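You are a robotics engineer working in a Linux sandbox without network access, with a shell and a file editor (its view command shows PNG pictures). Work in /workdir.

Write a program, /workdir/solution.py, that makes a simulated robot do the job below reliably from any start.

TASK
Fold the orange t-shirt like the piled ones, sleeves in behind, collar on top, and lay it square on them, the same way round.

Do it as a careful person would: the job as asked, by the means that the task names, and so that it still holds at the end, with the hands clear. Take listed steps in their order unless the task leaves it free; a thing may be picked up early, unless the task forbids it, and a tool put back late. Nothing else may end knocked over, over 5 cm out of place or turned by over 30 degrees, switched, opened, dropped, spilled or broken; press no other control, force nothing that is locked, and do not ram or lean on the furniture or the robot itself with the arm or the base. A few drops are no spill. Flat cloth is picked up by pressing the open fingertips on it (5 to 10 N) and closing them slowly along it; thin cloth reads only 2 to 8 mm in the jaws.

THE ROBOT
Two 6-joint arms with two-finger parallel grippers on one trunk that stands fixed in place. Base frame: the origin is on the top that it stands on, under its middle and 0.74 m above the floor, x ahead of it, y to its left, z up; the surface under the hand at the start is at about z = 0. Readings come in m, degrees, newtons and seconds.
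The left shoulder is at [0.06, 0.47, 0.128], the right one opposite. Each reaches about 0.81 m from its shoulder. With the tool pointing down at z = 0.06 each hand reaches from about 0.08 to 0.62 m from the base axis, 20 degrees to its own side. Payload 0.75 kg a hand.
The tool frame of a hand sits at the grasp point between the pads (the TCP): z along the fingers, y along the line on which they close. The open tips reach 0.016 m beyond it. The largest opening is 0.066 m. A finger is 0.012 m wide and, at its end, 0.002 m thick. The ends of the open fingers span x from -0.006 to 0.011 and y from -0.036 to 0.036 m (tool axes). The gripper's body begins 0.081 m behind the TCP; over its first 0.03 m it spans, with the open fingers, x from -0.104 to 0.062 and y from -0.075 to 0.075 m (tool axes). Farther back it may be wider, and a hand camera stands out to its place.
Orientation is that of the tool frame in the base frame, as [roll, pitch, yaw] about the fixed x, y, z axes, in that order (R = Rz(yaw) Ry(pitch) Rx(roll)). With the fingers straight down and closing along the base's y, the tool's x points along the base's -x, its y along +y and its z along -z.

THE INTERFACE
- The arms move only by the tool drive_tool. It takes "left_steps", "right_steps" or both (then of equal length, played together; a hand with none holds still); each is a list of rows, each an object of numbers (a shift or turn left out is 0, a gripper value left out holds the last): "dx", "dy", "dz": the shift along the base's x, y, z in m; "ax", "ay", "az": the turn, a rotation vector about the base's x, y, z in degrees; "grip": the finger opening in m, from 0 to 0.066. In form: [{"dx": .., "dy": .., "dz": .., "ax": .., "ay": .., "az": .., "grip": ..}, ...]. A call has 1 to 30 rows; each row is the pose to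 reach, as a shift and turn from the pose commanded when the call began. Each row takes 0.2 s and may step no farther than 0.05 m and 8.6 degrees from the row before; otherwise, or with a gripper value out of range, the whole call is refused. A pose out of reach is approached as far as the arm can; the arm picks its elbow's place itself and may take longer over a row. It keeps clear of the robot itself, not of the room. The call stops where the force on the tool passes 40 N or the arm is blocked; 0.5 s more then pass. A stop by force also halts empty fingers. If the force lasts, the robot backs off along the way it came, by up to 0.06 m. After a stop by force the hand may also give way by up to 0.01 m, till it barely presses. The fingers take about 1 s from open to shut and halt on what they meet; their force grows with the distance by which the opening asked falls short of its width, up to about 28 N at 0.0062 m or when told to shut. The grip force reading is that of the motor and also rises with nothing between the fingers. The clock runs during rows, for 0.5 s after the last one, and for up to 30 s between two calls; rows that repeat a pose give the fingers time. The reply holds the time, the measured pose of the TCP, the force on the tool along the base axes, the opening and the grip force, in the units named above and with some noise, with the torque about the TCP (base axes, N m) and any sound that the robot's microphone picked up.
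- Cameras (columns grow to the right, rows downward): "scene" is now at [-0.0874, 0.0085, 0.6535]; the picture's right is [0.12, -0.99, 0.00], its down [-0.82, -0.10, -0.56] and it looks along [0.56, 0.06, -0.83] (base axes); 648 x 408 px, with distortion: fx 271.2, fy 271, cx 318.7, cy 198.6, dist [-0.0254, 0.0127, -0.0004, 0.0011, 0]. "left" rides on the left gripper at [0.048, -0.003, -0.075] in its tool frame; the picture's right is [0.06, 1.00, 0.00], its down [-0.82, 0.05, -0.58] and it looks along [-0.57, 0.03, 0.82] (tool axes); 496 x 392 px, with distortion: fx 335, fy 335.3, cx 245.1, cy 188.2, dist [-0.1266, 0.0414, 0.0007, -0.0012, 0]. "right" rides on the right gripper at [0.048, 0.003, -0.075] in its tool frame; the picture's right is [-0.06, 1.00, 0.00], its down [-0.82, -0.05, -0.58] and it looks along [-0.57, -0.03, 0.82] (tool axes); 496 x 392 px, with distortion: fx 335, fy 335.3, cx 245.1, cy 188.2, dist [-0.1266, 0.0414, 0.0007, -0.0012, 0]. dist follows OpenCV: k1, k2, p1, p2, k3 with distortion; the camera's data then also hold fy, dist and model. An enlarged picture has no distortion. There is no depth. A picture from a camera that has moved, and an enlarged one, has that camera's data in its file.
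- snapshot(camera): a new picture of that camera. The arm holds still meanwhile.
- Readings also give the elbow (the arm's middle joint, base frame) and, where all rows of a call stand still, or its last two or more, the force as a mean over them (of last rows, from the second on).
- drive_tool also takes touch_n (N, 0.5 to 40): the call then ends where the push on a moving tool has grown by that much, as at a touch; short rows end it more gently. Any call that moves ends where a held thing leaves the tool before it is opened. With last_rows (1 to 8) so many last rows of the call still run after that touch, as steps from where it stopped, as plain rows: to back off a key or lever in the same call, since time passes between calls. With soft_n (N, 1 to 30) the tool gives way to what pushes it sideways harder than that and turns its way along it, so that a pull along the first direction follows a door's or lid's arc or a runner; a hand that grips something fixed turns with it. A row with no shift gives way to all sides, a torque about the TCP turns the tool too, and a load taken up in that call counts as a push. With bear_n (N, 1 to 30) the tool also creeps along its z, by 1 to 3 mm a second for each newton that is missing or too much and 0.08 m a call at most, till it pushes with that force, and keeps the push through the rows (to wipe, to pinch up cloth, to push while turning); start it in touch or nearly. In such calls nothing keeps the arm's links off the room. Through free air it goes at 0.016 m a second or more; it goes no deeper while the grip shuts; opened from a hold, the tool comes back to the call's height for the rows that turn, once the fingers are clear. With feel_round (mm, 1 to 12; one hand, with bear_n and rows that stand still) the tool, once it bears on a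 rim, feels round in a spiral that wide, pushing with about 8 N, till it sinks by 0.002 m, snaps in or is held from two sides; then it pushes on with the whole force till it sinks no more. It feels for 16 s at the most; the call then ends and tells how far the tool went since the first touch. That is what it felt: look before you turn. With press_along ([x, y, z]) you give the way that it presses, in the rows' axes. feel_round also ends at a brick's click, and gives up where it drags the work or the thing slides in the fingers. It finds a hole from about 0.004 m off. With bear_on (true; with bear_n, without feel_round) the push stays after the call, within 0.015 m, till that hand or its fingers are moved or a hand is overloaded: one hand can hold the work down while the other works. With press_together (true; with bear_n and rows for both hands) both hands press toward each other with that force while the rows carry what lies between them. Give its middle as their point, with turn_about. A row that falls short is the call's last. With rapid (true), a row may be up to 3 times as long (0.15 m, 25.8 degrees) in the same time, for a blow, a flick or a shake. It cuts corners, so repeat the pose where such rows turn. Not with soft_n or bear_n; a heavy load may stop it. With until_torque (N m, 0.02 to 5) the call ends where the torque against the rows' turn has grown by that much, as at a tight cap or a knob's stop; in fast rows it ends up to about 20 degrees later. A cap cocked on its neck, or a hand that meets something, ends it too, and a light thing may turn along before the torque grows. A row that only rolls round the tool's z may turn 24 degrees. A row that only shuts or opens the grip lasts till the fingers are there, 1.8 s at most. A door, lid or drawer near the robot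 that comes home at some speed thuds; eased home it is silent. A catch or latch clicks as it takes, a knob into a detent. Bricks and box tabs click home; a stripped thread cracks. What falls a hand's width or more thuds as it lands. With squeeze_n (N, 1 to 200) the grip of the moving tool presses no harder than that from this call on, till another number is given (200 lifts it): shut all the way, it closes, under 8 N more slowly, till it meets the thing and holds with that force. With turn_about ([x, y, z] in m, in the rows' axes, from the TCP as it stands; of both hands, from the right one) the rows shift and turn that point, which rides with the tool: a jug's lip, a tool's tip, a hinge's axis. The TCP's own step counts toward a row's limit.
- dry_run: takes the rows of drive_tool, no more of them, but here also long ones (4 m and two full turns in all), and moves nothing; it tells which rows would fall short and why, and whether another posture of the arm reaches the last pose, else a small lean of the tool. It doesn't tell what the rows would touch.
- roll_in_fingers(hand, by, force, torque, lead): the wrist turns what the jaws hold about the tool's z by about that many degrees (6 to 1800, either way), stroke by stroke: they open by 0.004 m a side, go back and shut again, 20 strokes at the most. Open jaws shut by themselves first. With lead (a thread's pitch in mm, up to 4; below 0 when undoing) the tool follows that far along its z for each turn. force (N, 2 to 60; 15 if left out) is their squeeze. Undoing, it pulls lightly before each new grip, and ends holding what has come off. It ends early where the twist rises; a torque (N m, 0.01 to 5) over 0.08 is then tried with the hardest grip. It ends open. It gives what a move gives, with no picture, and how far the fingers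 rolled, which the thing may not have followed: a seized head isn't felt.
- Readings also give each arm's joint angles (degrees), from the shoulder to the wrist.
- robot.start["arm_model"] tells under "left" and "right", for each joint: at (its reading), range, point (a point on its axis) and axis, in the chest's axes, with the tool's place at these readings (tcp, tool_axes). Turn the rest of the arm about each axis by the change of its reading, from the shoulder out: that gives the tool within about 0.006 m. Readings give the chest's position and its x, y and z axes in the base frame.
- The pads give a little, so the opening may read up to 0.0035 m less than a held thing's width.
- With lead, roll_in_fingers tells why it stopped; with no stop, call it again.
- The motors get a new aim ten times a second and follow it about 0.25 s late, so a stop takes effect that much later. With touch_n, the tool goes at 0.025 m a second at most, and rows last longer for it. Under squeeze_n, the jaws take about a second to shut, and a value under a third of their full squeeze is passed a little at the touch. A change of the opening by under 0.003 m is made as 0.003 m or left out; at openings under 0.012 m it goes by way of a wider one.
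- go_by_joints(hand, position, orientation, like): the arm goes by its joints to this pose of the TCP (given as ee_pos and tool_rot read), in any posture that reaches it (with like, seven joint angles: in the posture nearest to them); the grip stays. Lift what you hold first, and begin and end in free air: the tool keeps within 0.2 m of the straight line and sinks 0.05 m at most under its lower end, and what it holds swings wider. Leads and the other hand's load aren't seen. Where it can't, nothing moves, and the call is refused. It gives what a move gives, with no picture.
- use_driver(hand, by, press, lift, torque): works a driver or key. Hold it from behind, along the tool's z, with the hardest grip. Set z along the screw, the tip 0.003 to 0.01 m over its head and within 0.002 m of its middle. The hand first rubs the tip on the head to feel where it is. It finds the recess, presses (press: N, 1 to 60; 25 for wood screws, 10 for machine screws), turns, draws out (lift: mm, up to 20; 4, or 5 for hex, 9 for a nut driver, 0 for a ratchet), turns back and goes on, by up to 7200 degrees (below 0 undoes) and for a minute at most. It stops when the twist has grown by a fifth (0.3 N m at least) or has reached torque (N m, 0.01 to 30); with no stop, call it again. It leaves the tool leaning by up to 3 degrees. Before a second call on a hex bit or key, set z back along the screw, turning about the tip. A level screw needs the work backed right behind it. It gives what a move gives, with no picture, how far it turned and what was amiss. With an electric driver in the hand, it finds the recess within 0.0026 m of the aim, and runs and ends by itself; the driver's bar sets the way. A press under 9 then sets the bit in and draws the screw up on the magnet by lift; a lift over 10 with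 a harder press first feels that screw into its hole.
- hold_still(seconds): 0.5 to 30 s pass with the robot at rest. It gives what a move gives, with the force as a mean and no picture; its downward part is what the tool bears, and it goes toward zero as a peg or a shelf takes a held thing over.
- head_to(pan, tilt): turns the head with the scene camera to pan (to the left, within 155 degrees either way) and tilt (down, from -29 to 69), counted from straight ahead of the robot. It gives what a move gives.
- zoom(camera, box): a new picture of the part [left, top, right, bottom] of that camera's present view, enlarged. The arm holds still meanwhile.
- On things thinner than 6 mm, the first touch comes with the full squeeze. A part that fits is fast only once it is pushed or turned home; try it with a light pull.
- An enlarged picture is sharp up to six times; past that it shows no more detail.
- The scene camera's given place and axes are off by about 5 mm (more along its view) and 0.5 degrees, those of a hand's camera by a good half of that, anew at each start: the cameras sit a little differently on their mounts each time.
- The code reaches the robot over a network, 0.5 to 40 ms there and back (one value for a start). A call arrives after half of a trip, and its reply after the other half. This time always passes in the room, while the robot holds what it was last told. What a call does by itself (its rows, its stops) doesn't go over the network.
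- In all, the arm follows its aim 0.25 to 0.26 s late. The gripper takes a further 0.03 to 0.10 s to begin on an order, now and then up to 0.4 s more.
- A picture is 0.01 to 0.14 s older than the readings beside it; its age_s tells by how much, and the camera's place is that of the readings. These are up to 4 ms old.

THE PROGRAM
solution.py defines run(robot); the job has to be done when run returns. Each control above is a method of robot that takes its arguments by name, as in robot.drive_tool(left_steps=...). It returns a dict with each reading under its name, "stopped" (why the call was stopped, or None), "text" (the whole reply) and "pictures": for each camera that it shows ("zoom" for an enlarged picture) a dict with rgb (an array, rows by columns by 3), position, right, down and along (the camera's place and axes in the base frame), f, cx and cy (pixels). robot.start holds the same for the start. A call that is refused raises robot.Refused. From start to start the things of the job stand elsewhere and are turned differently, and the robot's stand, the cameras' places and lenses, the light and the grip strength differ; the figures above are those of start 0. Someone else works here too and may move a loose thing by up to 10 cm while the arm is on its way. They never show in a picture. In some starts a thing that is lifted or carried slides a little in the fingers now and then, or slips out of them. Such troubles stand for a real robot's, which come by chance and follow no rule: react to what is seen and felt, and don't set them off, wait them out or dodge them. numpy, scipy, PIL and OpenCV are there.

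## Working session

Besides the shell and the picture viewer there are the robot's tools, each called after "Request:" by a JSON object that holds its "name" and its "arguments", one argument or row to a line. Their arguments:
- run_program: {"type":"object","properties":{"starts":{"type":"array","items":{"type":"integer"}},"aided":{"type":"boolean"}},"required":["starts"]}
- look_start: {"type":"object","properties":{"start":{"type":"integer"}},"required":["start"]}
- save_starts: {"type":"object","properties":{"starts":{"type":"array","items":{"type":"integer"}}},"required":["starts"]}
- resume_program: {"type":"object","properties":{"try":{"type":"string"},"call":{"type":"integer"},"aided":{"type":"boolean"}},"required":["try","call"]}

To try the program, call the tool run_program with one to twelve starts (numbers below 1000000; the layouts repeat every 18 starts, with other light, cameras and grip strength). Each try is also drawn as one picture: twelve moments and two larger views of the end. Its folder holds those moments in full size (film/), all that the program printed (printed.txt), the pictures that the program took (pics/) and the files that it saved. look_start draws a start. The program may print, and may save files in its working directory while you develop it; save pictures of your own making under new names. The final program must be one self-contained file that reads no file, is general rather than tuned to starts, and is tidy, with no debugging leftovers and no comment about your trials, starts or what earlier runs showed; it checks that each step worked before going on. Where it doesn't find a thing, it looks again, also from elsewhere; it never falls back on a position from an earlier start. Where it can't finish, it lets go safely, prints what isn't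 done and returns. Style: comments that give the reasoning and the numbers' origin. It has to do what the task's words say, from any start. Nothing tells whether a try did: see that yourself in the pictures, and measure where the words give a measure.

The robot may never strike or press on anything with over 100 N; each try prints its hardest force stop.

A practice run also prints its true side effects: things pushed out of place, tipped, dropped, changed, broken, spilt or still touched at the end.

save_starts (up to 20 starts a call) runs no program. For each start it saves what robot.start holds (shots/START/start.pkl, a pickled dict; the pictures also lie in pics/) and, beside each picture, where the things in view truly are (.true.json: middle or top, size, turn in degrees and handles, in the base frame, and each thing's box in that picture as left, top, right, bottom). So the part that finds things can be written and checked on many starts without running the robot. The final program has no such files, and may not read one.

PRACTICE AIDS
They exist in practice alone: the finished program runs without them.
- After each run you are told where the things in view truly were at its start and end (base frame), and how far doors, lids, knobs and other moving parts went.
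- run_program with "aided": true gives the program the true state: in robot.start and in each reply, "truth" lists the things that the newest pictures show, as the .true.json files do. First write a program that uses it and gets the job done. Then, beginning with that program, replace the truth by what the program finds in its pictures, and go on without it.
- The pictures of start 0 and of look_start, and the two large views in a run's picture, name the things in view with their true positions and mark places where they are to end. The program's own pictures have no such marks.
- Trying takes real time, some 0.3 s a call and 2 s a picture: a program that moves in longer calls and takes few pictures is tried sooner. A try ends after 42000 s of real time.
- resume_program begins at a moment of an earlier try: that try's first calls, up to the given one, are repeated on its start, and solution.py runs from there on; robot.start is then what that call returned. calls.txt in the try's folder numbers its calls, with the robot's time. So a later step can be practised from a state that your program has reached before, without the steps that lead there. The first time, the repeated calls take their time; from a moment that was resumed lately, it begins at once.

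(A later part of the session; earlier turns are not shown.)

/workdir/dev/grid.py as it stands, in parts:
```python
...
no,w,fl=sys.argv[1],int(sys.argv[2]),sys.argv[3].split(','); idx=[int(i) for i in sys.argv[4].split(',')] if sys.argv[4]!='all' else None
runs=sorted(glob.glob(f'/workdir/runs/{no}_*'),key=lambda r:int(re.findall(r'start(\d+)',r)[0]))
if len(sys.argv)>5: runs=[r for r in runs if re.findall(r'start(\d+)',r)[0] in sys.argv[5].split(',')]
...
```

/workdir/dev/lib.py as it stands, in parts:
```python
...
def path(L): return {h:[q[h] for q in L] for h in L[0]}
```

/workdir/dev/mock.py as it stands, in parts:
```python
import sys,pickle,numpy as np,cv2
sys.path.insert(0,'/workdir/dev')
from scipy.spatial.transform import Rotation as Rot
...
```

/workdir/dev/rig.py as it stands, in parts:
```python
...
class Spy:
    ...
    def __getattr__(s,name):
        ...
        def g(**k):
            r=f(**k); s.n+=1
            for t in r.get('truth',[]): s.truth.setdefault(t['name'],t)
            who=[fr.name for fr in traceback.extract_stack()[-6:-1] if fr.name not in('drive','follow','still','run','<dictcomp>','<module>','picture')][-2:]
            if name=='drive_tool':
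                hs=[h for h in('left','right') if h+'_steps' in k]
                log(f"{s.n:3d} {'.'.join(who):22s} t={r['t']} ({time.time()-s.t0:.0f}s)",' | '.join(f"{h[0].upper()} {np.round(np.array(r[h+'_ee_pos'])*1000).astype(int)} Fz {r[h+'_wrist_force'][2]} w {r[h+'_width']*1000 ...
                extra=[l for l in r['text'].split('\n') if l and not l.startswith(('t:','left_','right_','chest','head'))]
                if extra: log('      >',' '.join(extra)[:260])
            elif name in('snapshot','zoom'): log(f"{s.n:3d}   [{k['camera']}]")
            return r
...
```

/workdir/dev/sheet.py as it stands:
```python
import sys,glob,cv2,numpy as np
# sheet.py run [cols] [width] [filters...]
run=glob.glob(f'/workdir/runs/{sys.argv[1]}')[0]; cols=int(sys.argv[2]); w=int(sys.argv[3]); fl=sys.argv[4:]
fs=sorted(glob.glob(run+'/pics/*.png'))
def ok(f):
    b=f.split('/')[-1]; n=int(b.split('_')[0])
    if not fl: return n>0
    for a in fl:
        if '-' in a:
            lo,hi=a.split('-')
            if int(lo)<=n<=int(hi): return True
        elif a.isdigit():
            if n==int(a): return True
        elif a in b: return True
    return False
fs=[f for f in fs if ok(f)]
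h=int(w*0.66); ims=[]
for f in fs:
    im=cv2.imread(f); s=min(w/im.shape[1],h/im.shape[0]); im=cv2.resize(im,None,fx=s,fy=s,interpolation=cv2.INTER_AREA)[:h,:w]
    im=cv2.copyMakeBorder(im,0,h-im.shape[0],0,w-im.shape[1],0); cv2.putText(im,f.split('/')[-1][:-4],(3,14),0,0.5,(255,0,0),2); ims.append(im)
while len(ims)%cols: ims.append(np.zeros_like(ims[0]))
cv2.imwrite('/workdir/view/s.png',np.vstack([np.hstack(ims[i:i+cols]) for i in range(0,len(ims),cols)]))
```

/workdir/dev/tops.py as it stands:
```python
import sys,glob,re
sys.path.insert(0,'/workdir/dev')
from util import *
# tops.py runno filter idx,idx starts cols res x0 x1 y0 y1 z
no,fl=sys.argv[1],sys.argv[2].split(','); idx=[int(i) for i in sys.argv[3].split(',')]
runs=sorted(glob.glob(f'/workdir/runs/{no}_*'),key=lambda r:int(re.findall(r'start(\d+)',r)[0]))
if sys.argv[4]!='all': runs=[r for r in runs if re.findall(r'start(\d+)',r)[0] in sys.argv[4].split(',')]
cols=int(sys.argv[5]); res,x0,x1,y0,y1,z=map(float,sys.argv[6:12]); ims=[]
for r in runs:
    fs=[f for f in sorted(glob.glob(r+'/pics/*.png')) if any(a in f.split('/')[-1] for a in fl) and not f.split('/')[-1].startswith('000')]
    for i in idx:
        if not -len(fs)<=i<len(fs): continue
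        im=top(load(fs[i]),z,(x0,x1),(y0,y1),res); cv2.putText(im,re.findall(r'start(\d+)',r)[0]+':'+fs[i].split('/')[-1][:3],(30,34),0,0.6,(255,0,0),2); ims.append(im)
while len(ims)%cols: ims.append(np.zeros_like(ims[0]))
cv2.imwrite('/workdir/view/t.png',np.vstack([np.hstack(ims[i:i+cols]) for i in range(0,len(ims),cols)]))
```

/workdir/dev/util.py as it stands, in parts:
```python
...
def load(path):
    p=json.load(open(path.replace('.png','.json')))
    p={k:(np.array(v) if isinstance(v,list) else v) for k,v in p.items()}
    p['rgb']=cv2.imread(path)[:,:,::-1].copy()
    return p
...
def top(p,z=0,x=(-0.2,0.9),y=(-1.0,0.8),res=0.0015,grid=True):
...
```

```bash
cd /workdir; cut -c1-200 runs/007_start0/log.txt | grep -v "   \[" ; for s in 1 3 6 8 9 13 17; do echo == $s; grep -E "pinch |Shape|Failed|aim|left the" runs/007_start$s/log.txt | cut -c1-200; done
```

```text
{'pinch_n': 3.0, 'pinch_w': 0.032, 'z1': (0.37, 0.38), 'span1': 0.6, 'z2': (0.29, 0.28), 'turn2': -15.0, 'top': 0.36, 'transfer': 'A', 'deep': 0.026}
  1 park                   t=2.8 (6s) L [237 558 300] Fz -2.0 w 66.1/0 | R [ 238 -558  303] Fz -1.3 w 66.1/0 
      > left joints allow a turn about the tool's z of: [140.0, -200.0] right joints allow a turn about the tool's z of: [200.0, -140.0]
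{'name': 'folded work t-shirt', 'centre': [0.38, -0.591, 0.029], 'size': [0.286, 0.372, 0.02], 'yaw': -99.0, 'tilt': 0, 'foot_top_z': [0.02, 0.039]}
loose Frame([ 0.233 -0.177], -18.9) 1.0
  7 first_side.slide       t=8.8 (29s) L [389 179  72] Fz -0.1 w 19.8/0 | R [ 269 -179   70] Fz -0.3 w 19.4/0 
      > left joints allow a turn about the tool's z of: [190.0, -150.0] right joints allow a turn about the tool's z of: [100.0, -250.0]
  8 first_side.slide       t=9.7 (49s) L [395 167  32] Fz 0.9 w 19.8/0 | R [ 277 -164   32] Fz 0.8 w 19.4/0 
      > left joints allow a turn about the tool's z of: [190.0, -150.0] right joints allow a turn about the tool's z of: [100.0, -250.0]
  9 slide.bear             t=11.3 (151s) L [395 167  24] Fz 2.4 w 19.8/0 | R [ 277 -164   26] Fz 2.5 w 19.4/0 
      > left joints allow a turn about the tool's z of: [190.0, -150.0] right joints allow a turn about the tool's z of: [100.0, -250.0]
 10 first_side.slide       t=13.6 (351s) L [455 358  22] Fz 4.1 w 20.0/0 | R [334  25  24] Fz 4.0 w 19.4/0 
      > left joints allow a turn about the tool's z of: [170.0, -180.0] right joints allow a turn about the tool's z of: [80.0, -260.0]
 11 first_side.park        t=17.4 (423s) L [243 569 297] Fz -0.9 w 19.8/0 | R [ 242 -552  298] Fz -2.1 w 19.4/0 
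      > left joints allow a turn about the tool's z of: [140.0, -200.0] right joints allow a turn about the tool's z of: [200.0, -150.0]
loose Frame([0.292 0.016], -18.8) 1.0
 13 first_side.take_shoulder t=20.8 (434s) L [305  38  67] Fz -0.7 w 31.9/0 
      > left joints allow a turn about the tool's z of: [230.0, -110.0]
 14 first_side.take_shoulder t=21.7 (441s) L [310  32  34] Fz 1.6 w 31.9/0 
      > left joints allow a turn about the tool's z of: [230.0, -110.0]
 15 take_shoulder.bear     t=23.5 (497s) L [310  32  24] Fz 4.8 w 31.9/0 
      > left joints allow a turn about the tool's z of: [230.0, -110.0]
 17 first_side.take_shoulder t=29.0 (839s) L [310  32  23] Fz 3.9 w 3.2/3 
      > left joints allow a turn about the tool's z of: [230.0, -110.0]
  pinch 3.0 0.0032
 19 first_side.carry       t=31.2 (967s) L [313 149 169] Fz 0.1 w 2.0/28 
      > left joints allow a turn about the tool's z of: [180.0, -160.0]
 21 first_side.grasp       t=34.2 (1076s) R [287 -78  55] Fz 0.6 w 43.6/0 
      > right joints allow a turn about the tool's z of: [90.0, -260.0]
  aim right 0.0069999999999999715 0.01899999999999996
 23 first_side.grasp       t=35.4 (1119s) R [302 -92  44] Fz 0.3 w 43.6/0 
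      > right joints allow a turn about the tool's z of: [90.0, -250.0]
 24 first_side.grasp       t=36.4 (1151s) R [304 -88  29] Fz 1.7 w 43.6/0 
      > right joints allow a turn about the tool's z of: [90.0, -250.0]
 25 grasp.bear             t=37.7 (1193s) R [305 -88  20] Fz 4.8 w 43.4/0 
      > right joints allow a turn about the tool's z of: [90.0, -250.0]
 27 first_side.grasp       t=39.1 (1244s) R [306 -86  20] Fz 7.8 w 2.3/28 
      > right joints allow a turn about the tool's z of: [90.0, -250.0]
 29 first_side.carry       t=44.9 (1453s) L [421 293 592] Fz -3.1 w 2.0/28 | R [ 422 -295  596] Fz 3.5 w 2.2/28 
      > left joints allow a turn about the tool's z of: [110.0, -230.0] right joints allow a turn about the tool's z of: [50.0, -290.0]
 31 first_side.carry       t=47.3 (1520s) L [185 304 389] Fz 0.6 w 2.0/28 | R [ 183 -305  398] Fz 1.8 w 2.2/28 
      > left joints allow a turn about the tool's z of: [140.0, -200.0] right joints allow a turn about the tool's z of: [20.0, -320.0]
 33 first_side.carry       t=51.0 (1646s) L [558 306  24] Fz 0.9 w 2.0/28 | R [ 554 -300   22] Fz 1.5 w 2.2/28 
      > left joints allow a turn about the tool's z of: [100.0, -240.0] right joints allow a turn about the tool's z of: [60.0, -280.0]
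 35 first_side.release     t=52.1 (1686s) L [559 307  24] Fz 0.4 w 34.9/0 | R [ 555 -302   22] Fz -0.3 w 35.3/0 
      > left joints allow a turn about the tool's z of: [100.0, -240.0] right joints allow a turn about the tool's z of: [60.0, -280.0]
 36 first_side.release     t=53.1 (1715s) L [561 306  75] Fz -1.1 w 34.9/0 | R [ 558 -302   74] Fz -1.2 w 35.3/0 
      > left joints allow a turn about the tool's z of: [100.0, -240.0] right joints allow a turn about the tool's z of: [60.0, -280.0]
 37 first_side.park        t=56.2 (1728s) L [242 562 317] Fz -0.9 w 34.9/0 | R [ 246 -559  317] Fz -2.4 w 35.3/0 
      > left joints allow a turn about the tool's z of: [150.0, -200.0] right joints allow a turn about the tool's z of: [200.0, -140.0]
Shape Frame([0.398 0.012], -2.0) length 0.678 widths 0.333 0.372 collar->low 0.129 ->high 0.203 notch 0.023 area 0.232
 39 second_side.grasp      t=59.8 (1738s) L [253 356  70] Fz 0.7 w 43.9/0 | R [ 209 -312   66] Fz 1.1 w 44.3/0 
      > left joints allow a turn about the tool's z of: [110.0, -240.0] right joints allow a turn about the tool's z of: [210.0, -130.0]
  aim left 0.005999999999999971 None
  aim right 0.007999999999999972 0.01899999999999996
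 42 second_side.grasp      t=60.8 (1753s) L [249 340  45] Fz 1.0 w 43.9/0 | R [ 199 -296   43] Fz 0.3 w 44.3/0 
      > left joints allow a turn about the tool's z of: [110.0, -230.0] right joints allow a turn about the tool's z of: [210.0, -140.0]
 43 second_side.grasp      t=61.9 (1785s) L [248 338  23] Fz 1.1 w 43.9/0 | R [ 206 -286   26] Fz 0.9 w 44.3/0 
      > left joints allow a turn about the tool's z of: [110.0, -230.0] right joints allow a turn about the tool's z of: [210.0, -140.0]
 44 grasp.bear             t=63.2 (1820s) L [249 338  19] Fz 8.6 w 43.6/0 | R [ 207 -285   21] Fz 1.9 w 44.3/0 
      > left joints allow a turn about the tool's z of: [110.0, -230.0] right joints allow a turn about the tool's z of: [210.0, -140.0]
 45 grasp.bear             t=64.3 (1851s) L [248 338  19] Fz 8.1 w 43.7/0 | R [ 208 -284   19] Fz 12.3 w 44.3/0 
      > left joints allow a turn about the tool's z of: [110.0, -230.0] right joints allow a turn about the tool's z of: [210.0, -140.0]
 46 grasp.bear             t=65.5 (1886s) L [248 338  19] Fz 6.8 w 43.9/0 | R [ 207 -285   19] Fz 6.4 w 44.5/1 
      > left joints allow a turn about the tool's z of: [110.0, -230.0] right joints allow a turn about the tool's z of: [210.0, -140.0]
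 49 second_side.grasp      t=66.9 (1953s) L [248 338  20] Fz 5.4 w 2.3/28 | R [ 207 -285   20] Fz 5.6 w 2.2/28 
      > left joints allow a turn about the tool's z of: [110.0, -230.0] right joints allow a turn about the tool's z of: [210.0, -140.0]
 52 second_side.carry      t=71.5 (2144s) L [398 312 543] Fz -1.8 w 2.2/28 | R [ 225 -284  539] Fz 1.7 w 2.0/28 
      > left joints allow a turn about the tool's z of: [90.0, -250.0] right joints allow a turn about the tool's z of: [200.0, -140.0]
 54 second_side.carry      t=74.1 (2195s) L [581 265 295] Fz -2.8 w 2.2/28 | R [ 445 -345  284] Fz -2.5 w 2.0/28 
      > left joints allow a turn about the tool's z of: [90.0, -250.0] right joints allow a turn about the tool's z of: [230.0, -110.0]
 56 second_side.carry      t=77.1 (2269s) L [331 340  36] Fz -0.8 w 2.2/28 | R [ 165 -270   36] Fz 0.9 w 2.0/28 
      > left joints allow a turn about the tool's z of: [100.0, -240.0] right joints allow a turn about the tool's z of: [150.0, -190.0]
 58 second_side.release    t=78.3 (2296s) L [331 340  36] Fz -1.4 w 35.1/0 | R [ 165 -271   35] Fz -0.4 w 34.9/0 
      > left joints allow a turn about the tool's z of: [100.0, -240.0] right joints allow a turn about the tool's z of: [150.0, -190.0]
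 59 second_side.release    t=79.2 (2306s) L [315 346  99] Fz -2.1 w 35.1/0 | R [ 152 -271   96] Fz -2.5 w 34.9/0 
      > left joints allow a turn about the tool's z of: [100.0, -240.0] right joints allow a turn about the tool's z of: [160.0, -180.0]
 60 second_side.park       t=82.8 (2313s) L [244 555 306] Fz -1.7 w 35.1/0 | R [ 237 -555  301] Fz -1.7 w 34.9/0 
      > left joints allow a turn about the tool's z of: [150.0, -200.0] right joints allow a turn about the tool's z of: [200.0, -150.0]
Shape Frame([0.398 0.025], -17.6) length 0.685 widths 0.316 0.253 collar->low 0.111 ->high 0.205 notch 0.017 area 0.192
 62 halve.grasp            t=86.3 (2323s) L [258  27  57] Fz 1.0 w 44.1/0 | R [519 -71  50] Fz 0.2 w 43.9/0 
      > left joints allow a turn about the tool's z of: [310.0, -30.0] right joints allow a turn about the tool's z of: [210.0, -130.0]
  aim left 0.008999999999999973 None
  aim right -0.012000000000000045 None
 65 halve.grasp            t=87.4 (2328s) L [251  44  32] Fz -0.9 w 44.1/0 | R [514 -45  43] Fz 0.6 w 43.9/0 
      > left joints allow a turn about the tool's z of: [310.0, -30.0] right joints allow a turn about the tool's z of: [210.0, -130.0]
 66 halve.grasp            t=88.3 (2339s) L [254  46  25] Fz 0.0 w 44.1/0 | R [518 -43  27] Fz 0.2 w 43.9/0 
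      > left joints allow a turn about the tool's z of: [310.0, -30.0] right joints allow a turn about the tool's z of: [210.0, -130.0]
 67 grasp.bear             t=89.7 (2372s) L [255  44  21] Fz 1.0 w 44.1/0 | R [520 -41  24] Fz 4.8 w 43.9/0 
      > left joints allow a turn about the tool's z of: [310.0, -30.0] right joints allow a turn about the tool's z of: [210.0, -130.0]
 68 grasp.bear             t=90.8 (2396s) L [256  43  19] Fz 2.3 w 43.9/0 | R [520 -41  24] Fz 7.3 w 43.9/0 
      > left joints allow a turn about the tool's z of: [310.0, -30.0] right joints allow a turn about the tool's z of: [210.0, -130.0]
 69 grasp.bear             t=91.9 (2425s) L [256  42  18] Fz 5.7 w 43.9/0 | R [520 -41  24] Fz 6.8 w 43.9/0 
      > left joints allow a turn about the tool's z of: [310.0, -30.0] right joints allow a turn about the tool's z of: [210.0, -130.0]
 72 halve.grasp            t=93.6 (2471s) L [262  44  19] Fz 7.8 w 2.2/28 | R [518 -39  22] Fz 6.3 w 2.2/28 
      > left joints allow a turn about the tool's z of: [310.0, -30.0] right joints allow a turn about the tool's z of: [210.0, -130.0]
 75 halve.carry            t=96.2 (2535s) L [314  83 339] Fz -1.2 w 2.2/28 | R [522 -91 321] Fz -2.1 w 2.2/28 
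      > left joints allow a turn about the tool's z of: [280.0, -60.0] right joints allow a turn about the tool's z of: [180.0, -160.0]
 77 halve.carry            t=98.8 (2582s) L [537 113 400] Fz -3.3 w 2.2/28 | R [ 537 -174  415] Fz -2.3 w 2.2/28 
      > left joints allow a turn about the tool's z of: [200.0, -140.0] right joints allow a turn about the tool's z of: [140.0, -210.0]
 79 halve.carry            t=102.5 (2647s) L [195 106  45] Fz 0.0 w 2.2/28 | R [ 198 -169   41] Fz 1.1 w 2.2/28 
      > left joints allow a turn about the tool's z of: [240.0, -100.0] right joints allow a turn about the tool's z of: [100.0, -240.0]
 81 halve.release          t=103.6 (2668s) L [195 106  44] Fz 0.0 w 35.1/0 | R [ 197 -171   39] Fz 1.1 w 35.1/0 
      > left joints allow a turn about the tool's z of: [240.0, -100.0] right joints allow a turn about the tool's z of: [100.0, -240.0]
 82 halve.release          t=104.6 (2685s) L [192 110 101] Fz -0.9 w 35.1/0 | R [ 192 -173   99] Fz -2.5 w 35.1/0 
      > left joints allow a turn about the tool's z of: [240.0, -100.0] right joints allow a turn about the tool's z of: [100.0, -240.0]
 83 halve.park             t=107.5 (2690s) L [237 554 309] Fz -1.6 w 35.1/0 | R [ 243 -554  311] Fz -2.1 w 35.1/0 
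      > left joints allow a turn about the tool's z of: [140.0, -200.0] right joints allow a turn about the tool's z of: [200.0, -150.0]
Shape Frame([ 0.372 -0.023], -87.0) length 0.406 widths 0.437 0.298 collar->low 0.197 ->high 0.239 notch -0.000 area 0.138
 85 transfer.grasp         t=110.8 (2698s) R [177 -60  56] Fz 1.5 w 44.1/0 
      > right joints allow a turn about the tool's z of: [190.0, -150.0]
  aim right 0.005999999999999971 None
 87 transfer.grasp         t=111.8 (2701s) R [169 -42  42] Fz 0.8 w 44.1/0 
      > right joints allow a turn about the tool's z of: [190.0, -150.0]
 88 transfer.grasp         t=112.6 (2705s) R [170 -37  26] Fz 0.4 w 44.1/0 
      > right joints allow a turn about the tool's z of: [190.0, -150.0]
 89 grasp.bear             t=113.9 (2722s) R [170 -33  20] Fz 10.1 w 44.3/0 
      > right joints allow a turn about the tool's z of: [190.0, -150.0]
 90 grasp.bear             t=115.1 (2741s) R [170 -33  20] Fz 4.5 w 44.1/0 
      > right joints allow a turn about the tool's z of: [190.0, -150.0]
 92 transfer.grasp         t=116.5 (2767s) R [173 -34  21] Fz 5.1 w 2.3/28 
      > right joints allow a turn about the tool's z of: [190.0, -150.0]
 94 transfer.carry         t=120.0 (2825s) R [358 -18 416] Fz -0.6 w 2.2/28 
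      > right joints allow a turn about the tool's z of: [200.0, -150.0]
 96 transfer.carry         t=124.0 (2881s) R [ 566 -628  438] Fz -3.4 w 2.2/28 
      > right joints allow a turn about the tool's z of: [270.0, -70.0]
 98 transfer.carry         t=126.4 (2930s) R [ 381 -588  228] Fz 0.9 w 2.2/28 
      > right joints allow a turn about the tool's z of: [270.0, -70.0]
100 transfer.carry         t=128.4 (2971s) R [ 210 -563   78] Fz 0.6 w 2.2/28 
      > right joints allow a turn about the tool's z of: [290.0, -50.0]
102 transfer.release       t=129.6 (2995s) R [ 209 -563   77] Fz 0.9 w 35.3/0 
      > right joints allow a turn about the tool's z of: [290.0, -50.0]
103 transfer.release       t=130.5 (3002s) R [ 204 -562  141] Fz -2.2 w 35.3/0 
      > right joints allow a turn about the tool's z of: [290.0, -50.0]
104 transfer.park          t=133.4 (3006s) R [ 240 -561  302] Fz -1.9 w 35.3/0 
      > right joints allow a turn about the tool's z of: [200.0, -150.0]
== 1
  pinch 2.0 0.004
  pinch 1.0 0.0037
  pinch 1.0 0.0
  pinch 2.0 0.0043
  pinch 1.0 0.0038
    raise Failed('shoulder')
sol.Failed: shoulder
== 3
  pinch 3.0 0.0
  pinch 4.0 0.0
  pinch 5.0 0.0014
  aim right -0.009000000000000043 None
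Shape Frame([ 0.432 -0.279], 8.6) length 0.227 widths 0.256 0.297 collar->low 0.126 ->high 0.130 notch 0.029 area 0.057
  aim left 0.012999999999999977 None
  aim right None None
    raise Failed('missed')
sol.Failed: missed
== 6
  pinch 2.0 0.0015
  aim right -0.0030000000000000374 0.013999999999999957
Shape Frame([0.388 0.008], -0.1) length 0.686 widths 0.342 0.373 collar->low 0.167 ->high 0.175 notch 0.016 area 0.237
  aim left 0.00499999999999997 None
  aim right 0.011999999999999976 0.010999999999999954
Shape Frame([0.399 0.026], -16.7) length 0.690 widths 0.308 0.248 collar->low 0.133 ->high 0.176 notch 0.014 area 0.189
  aim left 0.002999999999999968 None
  aim right -0.007000000000000041 None
Shape Frame([ 0.375 -0.024], -85.1) length 0.389 widths 0.470 0.296 collar->low 0.208 ->high 0.262 notch -0.003 area 0.140
  aim right 0.01799999999999998 None
== 8
  pinch 4.0 0.0
  pinch 5.0 0.0031
  aim right 0.002999999999999968 0.022999999999999965
Shape Frame([0.383 0.013], -2.4) length 0.683 widths 0.313 0.377 collar->low 0.137 ->high 0.176 notch 0.019 area 0.230
  aim left -0.008000000000000042 0.01799999999999996
  aim right -0.007000000000000041 0.02699999999999997
Shape Frame([0.363 0.009], -9.8) length 0.689 widths 0.271 0.285 collar->low 0.118 ->high 0.153 notch 0.020 area 0.188
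  aim left -0.005000000000000039 None
  aim right 0.003999999999999969 None
Shape Frame([ 0.366 -0.024], -92.0) length 0.392 widths 0.475 0.270 collar->low 0.207 ->high 0.268 notch 0.008 area 0.136
  aim right 0.00499999999999997 None
== 9
  pinch 3.0 0.0037
  pinch 2.0 0.0038
  pinch 1.0 0.0034
  aim right -3.469446951953614e-17 0.020999999999999963
Shape Frame([0.406 0.022], -3.9) length 0.681 widths 0.311 0.384 collar->low 0.141 ->high 0.170 notch 0.017 area 0.232
  aim left 0.001999999999999967 0.003999999999999948
  aim right 0.001999999999999967 0.013999999999999957
Shape Frame([0.379 0.009], -15.0) length 0.685 widths 0.252 0.271 collar->low 0.111 ->high 0.140 notch 0.018 area 0.178
  aim left 0.009999999999999974 None
  aim right -0.012000000000000045 None
Shape Frame([ 0.36  -0.025], -89.1) length 0.346 widths 0.441 0.290 collar->low 0.128 ->high 0.313 notch 0.010 area 0.123
  aim right 0.010999999999999975 None
== 13
  pinch 2.0 0.0
  pinch 3.0 0.0009
  pinch 4.0 0.0015
 38 first_side.carry       t=49.2 (1744s) L [314  50  81] Fz -0.6 w 0.0/17 stopped in row 4 (left hand): the held thing left the tool; the commanded pose is now the measured one
      > left joints allow a turn about the tool's z of: [220.0, -120.0] stopped in row 4 (left hand): the held thing left the tool; the commanded pose is now the measured one
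    raise Failed(self.arms.last['stopped'])
sol.Failed: stopped in row 4 (left hand): the held thing left the tool; the commanded pose is now the measured one
== 17
  pinch 3.0 0.0027
  aim right -0.012000000000000045 0.011999999999999955
 32 first_side.carry       t=49.8 (1693s) L [210 312 424] Fz 1.4 w 0.0/20 | R [ 208 -310  437] Fz 1.0 w 2.7/25 stopped in row 9 (left hand): the held thing left the tool; the commanded pose is now the
      > left joints allow a turn about the tool's z of: [130.0, -210.0] right joints allow a turn about the tool's z of: [30.0, -320.0] stopped in row 9 (left hand): the held thing left the tool; the 
    raise Failed(self.arms.last['stopped'])
sol.Failed: stopped in row 9 (left hand): the held thing left the tool; the commanded pose is now the measured one
```

```bash
cd /workdir; python3 dev/sheet.py 007_start0 5 400 scene zoom
```

```text
(no output)
```

View /workdir/view/s.png

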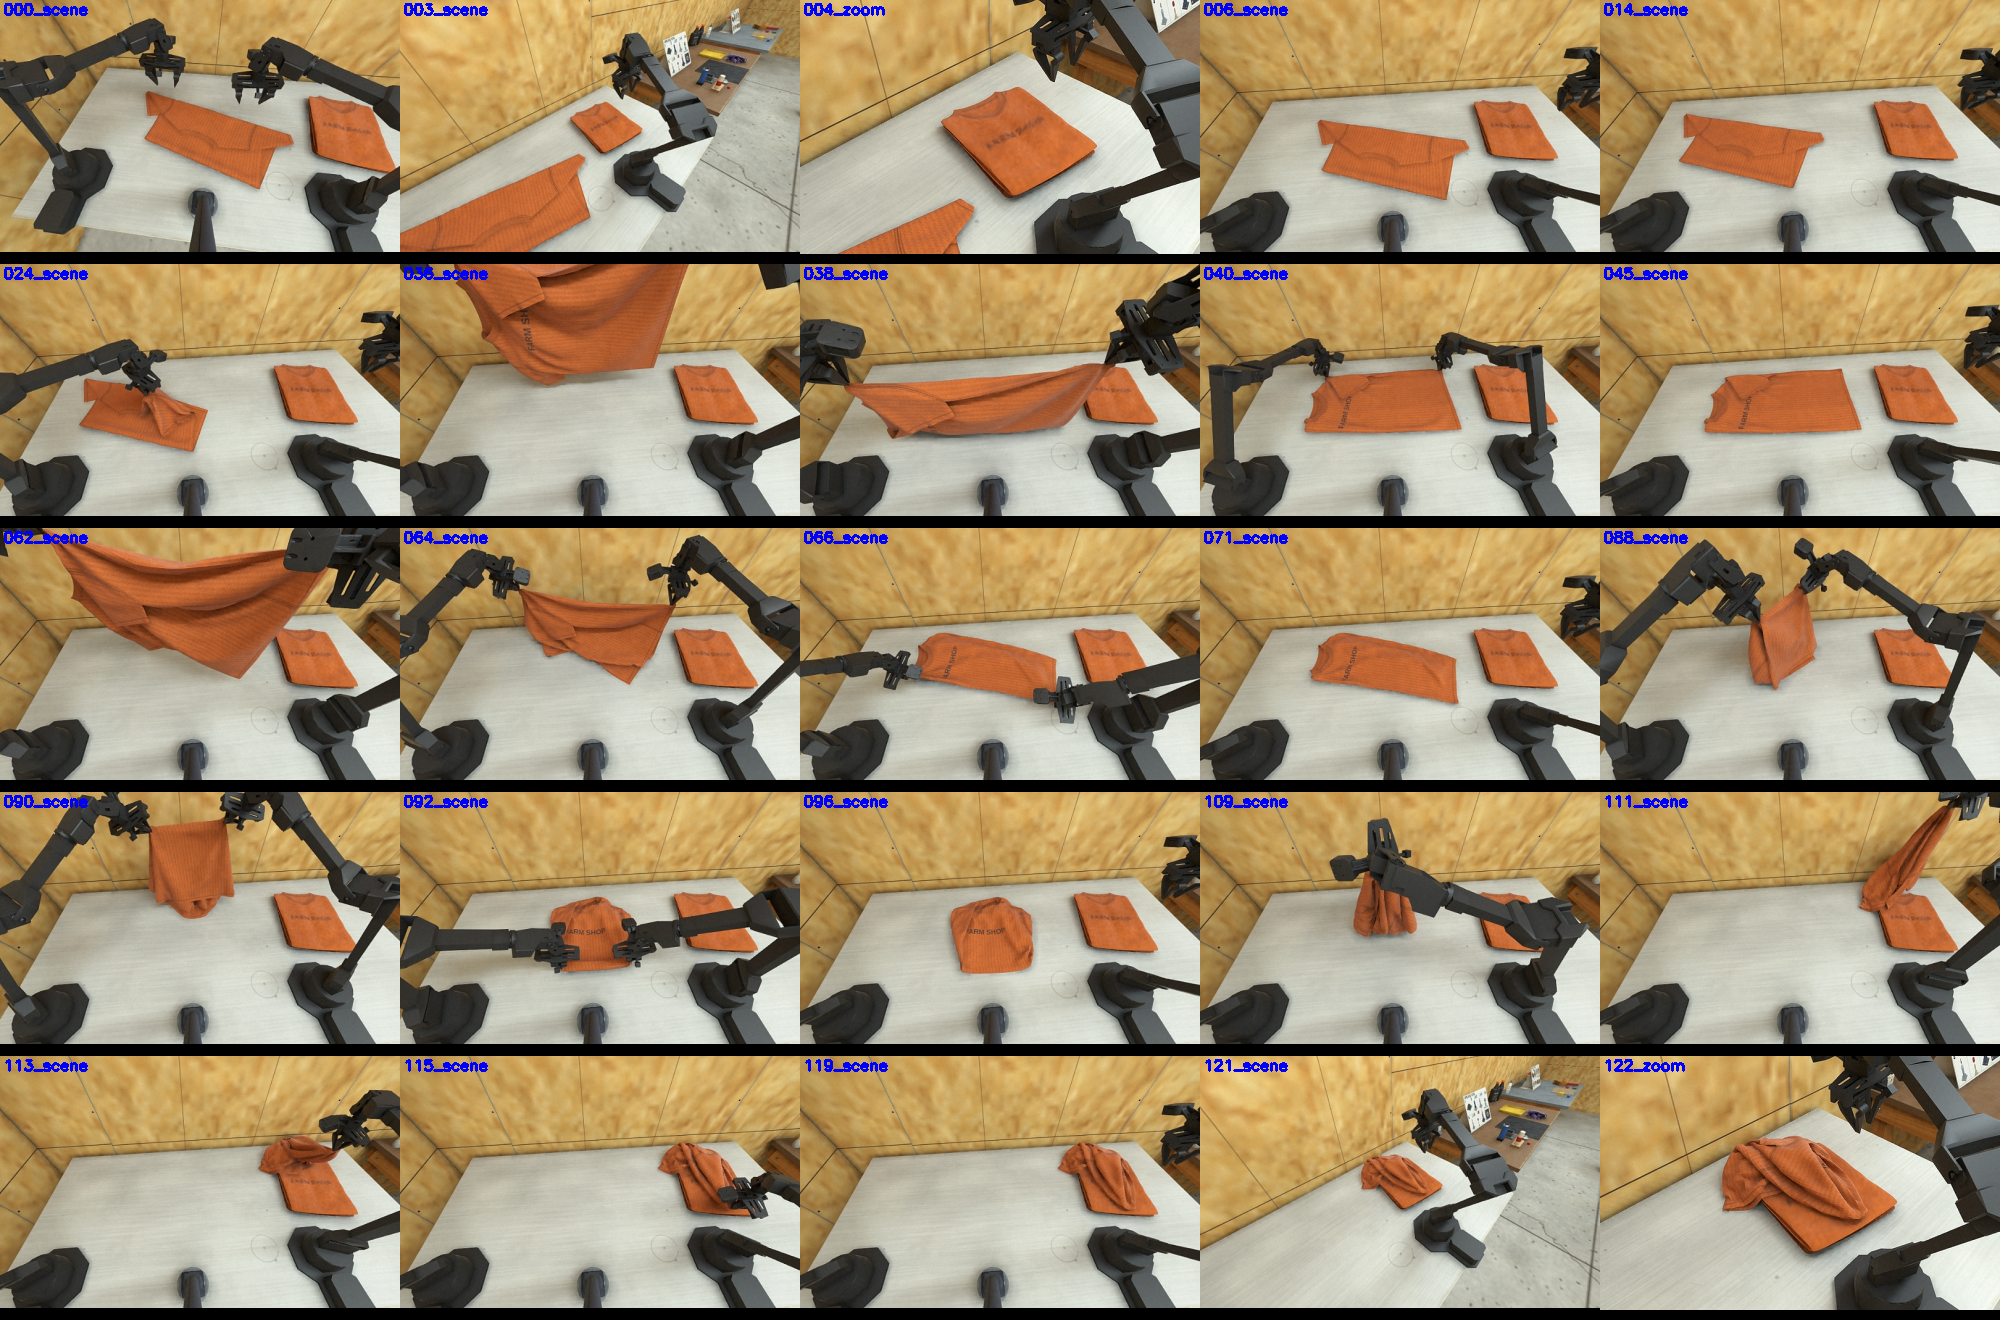

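```bash
cd /workdir; sed -i "s/if l and not l.startswith(('t:','left_','right_','chest','head'))\]/if l and not l.startswith(('t:','left_','right_','chest','head','stopped')) and 'joints allow' not in l]/" dev/rig.py; python3 dev/sheet.py 007_start0 6 330 left right; cp view/s.png view/s1.png; for s in 6 8 9; do grep -E "grasp .*w [0-9]\.[0-9]/" runs/007_start$s/log.txt | cut -c1-140; done;  python3 dev/tops.py 007 scene -13,-9,-8,-5 0,6,8,9 4 0.002 0.05 0.7 -0.42 0.48 0.006 2>&1 | tail -1
```

```text
 28 first_side.grasp       t=36.1 (1099s) R [310 -76  19] Fz 8.7 w 3.4/33 
 49 second_side.grasp      t=62.3 (1764s) L [234 326  19] Fz 7.1 w 3.4/34 | R [ 206 -286   20] Fz 5.4 w 2.3/34 
 72 halve.grasp            t=90.7 (2426s) L [270  44  20] Fz 5.6 w 2.3/34 | R [528 -36  26] Fz 7.6 w 2.3/33 
 91 transfer.grasp         t=112.5 (2714s) R [170 -40  18] Fz 7.8 w 2.3/31 
 36 first_side.grasp       t=45.5 (1652s) R [315 -91  17] Fz 6.6 w 2.0/33 
 59 second_side.grasp      t=74.9 (2338s) L [258 343  19] Fz 6.4 w 3.2/33 | R [ 203 -288   20] Fz 4.1 w 3.2/33 
 82 halve.grasp            t=101.3 (2786s) L [242  24  16] Fz 6.4 w 2.2/33 | R [499 -19  20] Fz 6.2 w 1.9/33 
101 transfer.grasp         t=122.8 (3034s) R [ 359 -216   20] Fz 7.2 w 2.2/32 
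 48 first_side.grasp       t=59.8 (2198s) R [327 -86  18] Fz 5.4 w 2.8/26 
 69 second_side.grasp      t=90.2 (2770s) L [280 337  19] Fz 6.0 w 5.3/6 | R [ 204 -259   20] Fz 6.0 w 3.5/26 
 92 halve.grasp            t=117.2 (3116s) L [257  33  18] Fz 5.9 w 3.8/26 | R [492 -27  21] Fz 8.0 w 2.2/26 
111 transfer.grasp         t=139.3 (3362s) R [178 -25  18] Fz 5.5 w 2.4/26 
```

View /workdir/view/s1.png

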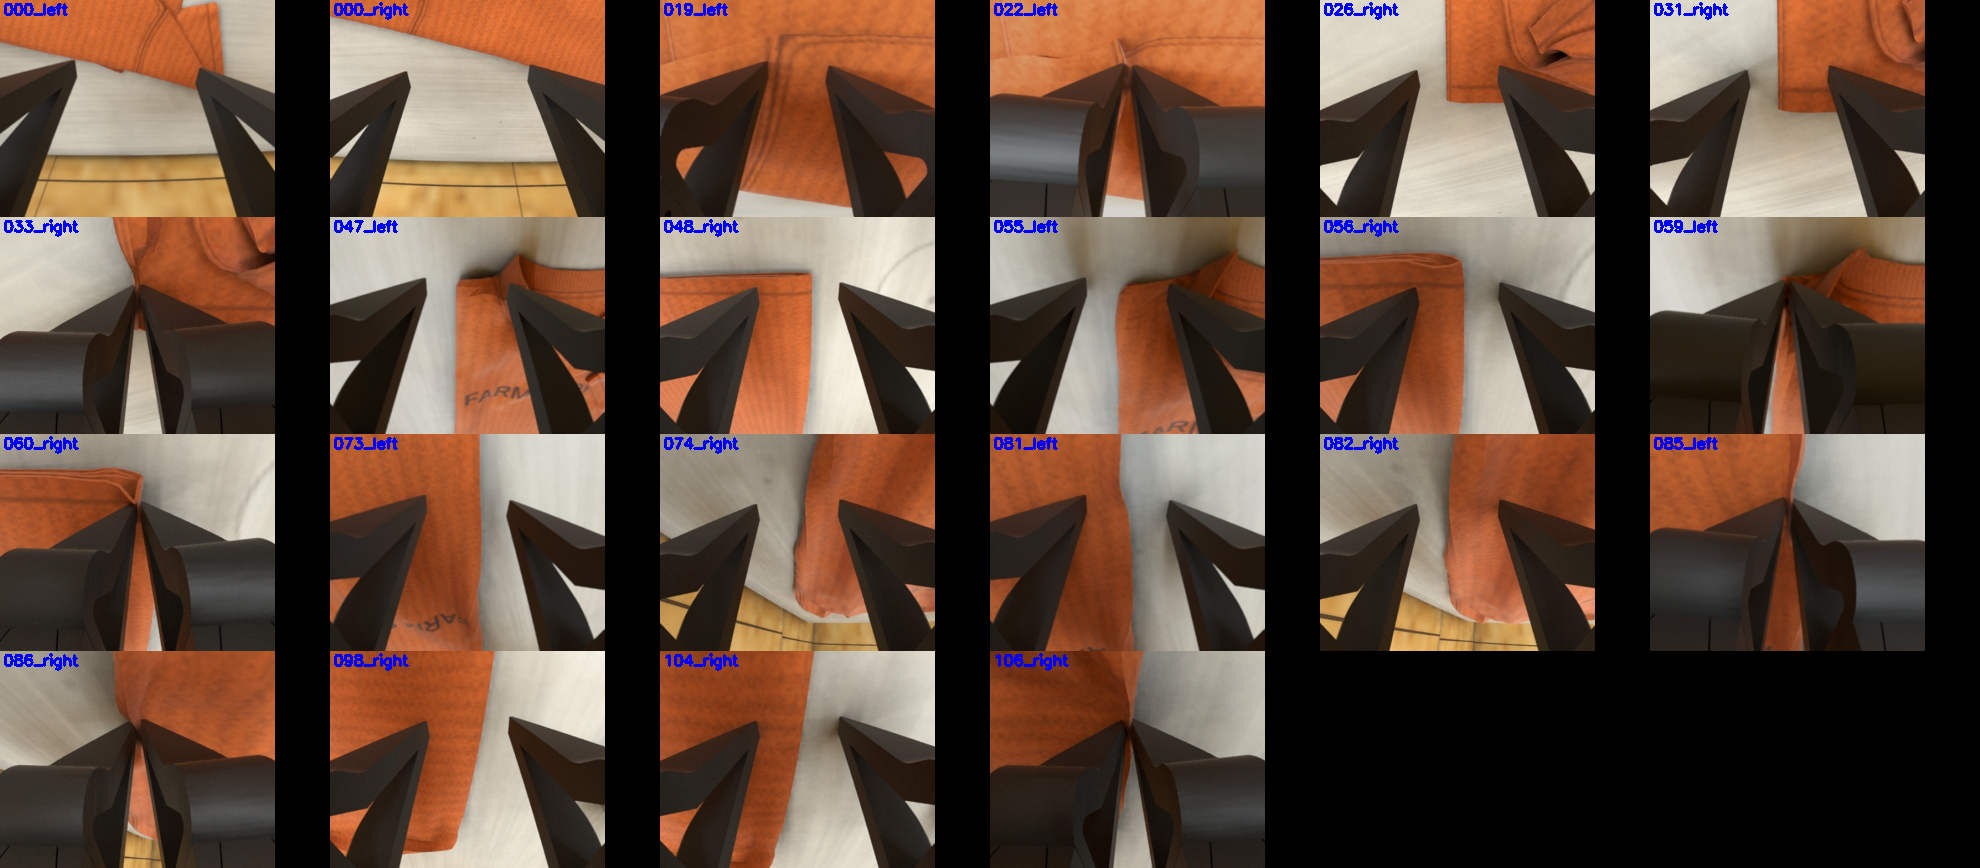

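```bash
cd /workdir; cat > dev/after.py <<'E'
import sys,glob,re
sys.path.insert(0,'/workdir/dev')
from util import *
# after.py runno starts|all cols res x0 x1 y0 y1 [which]: top views of the scene pictures that a Shape line follows
no=sys.argv[1]; runs=sorted(glob.glob(f'/workdir/runs/{no}_*'),key=lambda r:int(re.findall(r'start(\d+)',r)[0]))
if sys.argv[2]!='all': runs=[r for r in runs if re.findall(r'start(\d+)',r)[0] in sys.argv[2].split(',')]
cols=int(sys.argv[3]); res,x0,x1,y0,y1=map(float,sys.argv[4:9]); ims=[]
which=[int(i) for i in sys.argv[9].split(',')] if len(sys.argv)>9 else None
for r in runs:
    L=open(r+'/log.txt').read().split('\n'); fs=[f for f in sorted(glob.glob(r+'/pics/*_scene.png')) if not f.split('/')[-1].startswith('000')]
    k=-1; sel=[]
    for i,l in enumerate(L):
        if '[scene]' in l:
            k+=1
            if any(x.startswith(('Shape','SEE')) for x in L[i+1:i+2]): sel.append(fs[k])
    if which: sel=[sel[i] for i in which if -len(sel)<=i<len(sel)]
    for f in sel:
        im=top(load(f),0.006,(x0,x1),(y0,y1),res); cv2.putText(im,re.findall(r'start(\d+)',r)[0]+':'+f.split('/')[-1][:3],(30,34),0,0.6,(255,0,0),2); ims.append(im)
while len(ims)%cols: ims.append(np.zeros_like(ims[0]))
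cv2.imwrite('/workdir/view/t.png',np.vstack([np.hstack(ims[i:i+cols]) for i in range(0,len(ims),cols)]))
E
python3 dev/after.py 007 0,6,8,9 3 0.0016 0.08 0.68 -0.4 0.46; python3 dev/grid.py 007 400 scene -8,-7,-6,-3,-2 8; cp view/g.png view/g1.png;  python3 dev/grid.py 007 400 scene 3,4,5,6,7 3,17
```

```text
(no output)
```

View /workdir/view/t.png

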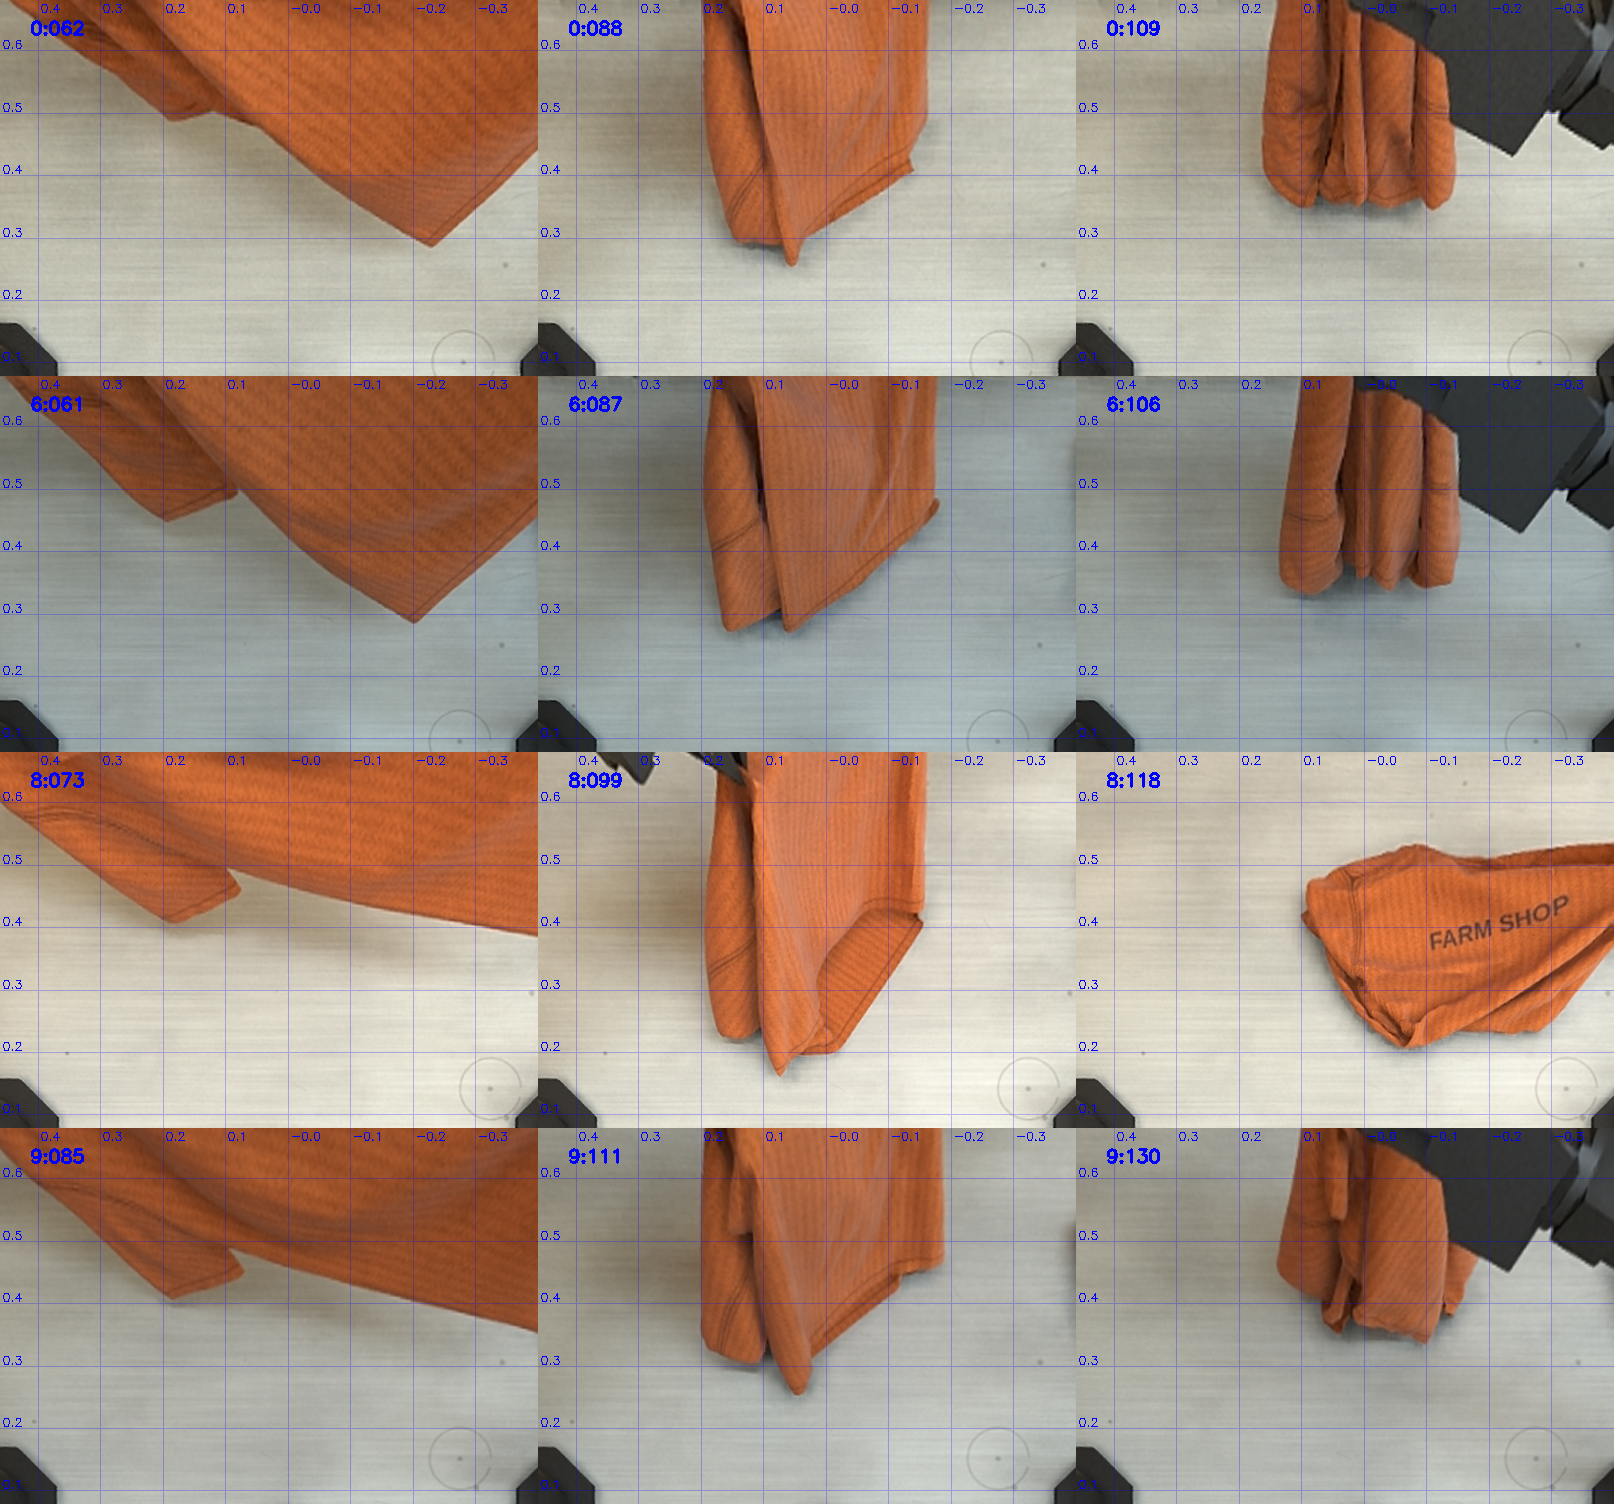

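View /workdir/view/g.png

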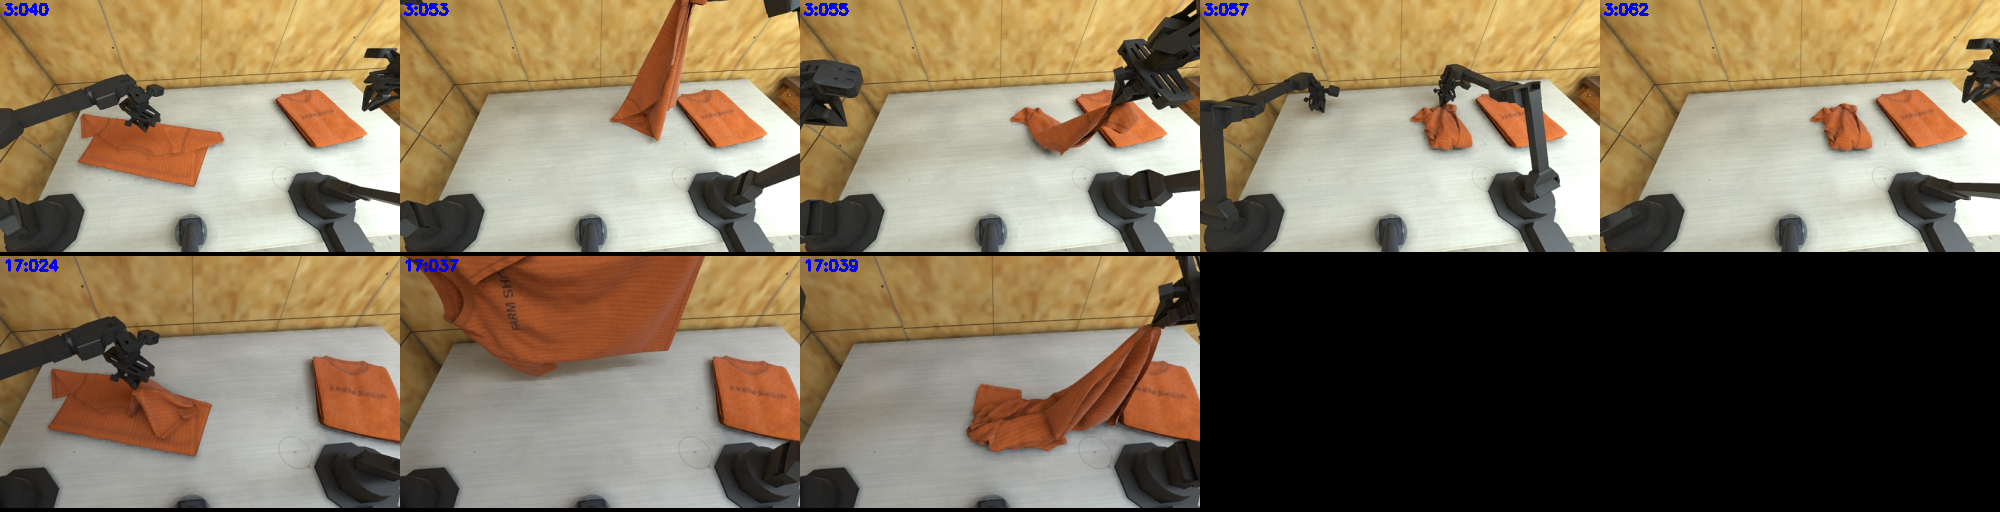

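```bash
cd /workdir; sed -i "s/elif name in('snapshot','zoom'): log(f\"{s.n:3d}   \[{k\['camera'\]}\]\")/elif name in('snapshot','zoom'): log(f\"{s.n:3d}   [{k['camera'] if name=='snapshot' else 'zoom'}]\")/" dev/rig.py; sed -i "s/k=-1; sel=\[\]/k=-2 if no=='007' else -1; sel=[]/" dev/after.py; python3 dev/after.py 007 0,6,8,9 3 0.0016 0.08 0.68 -0.4 0.46
```

```text
(no output)
```

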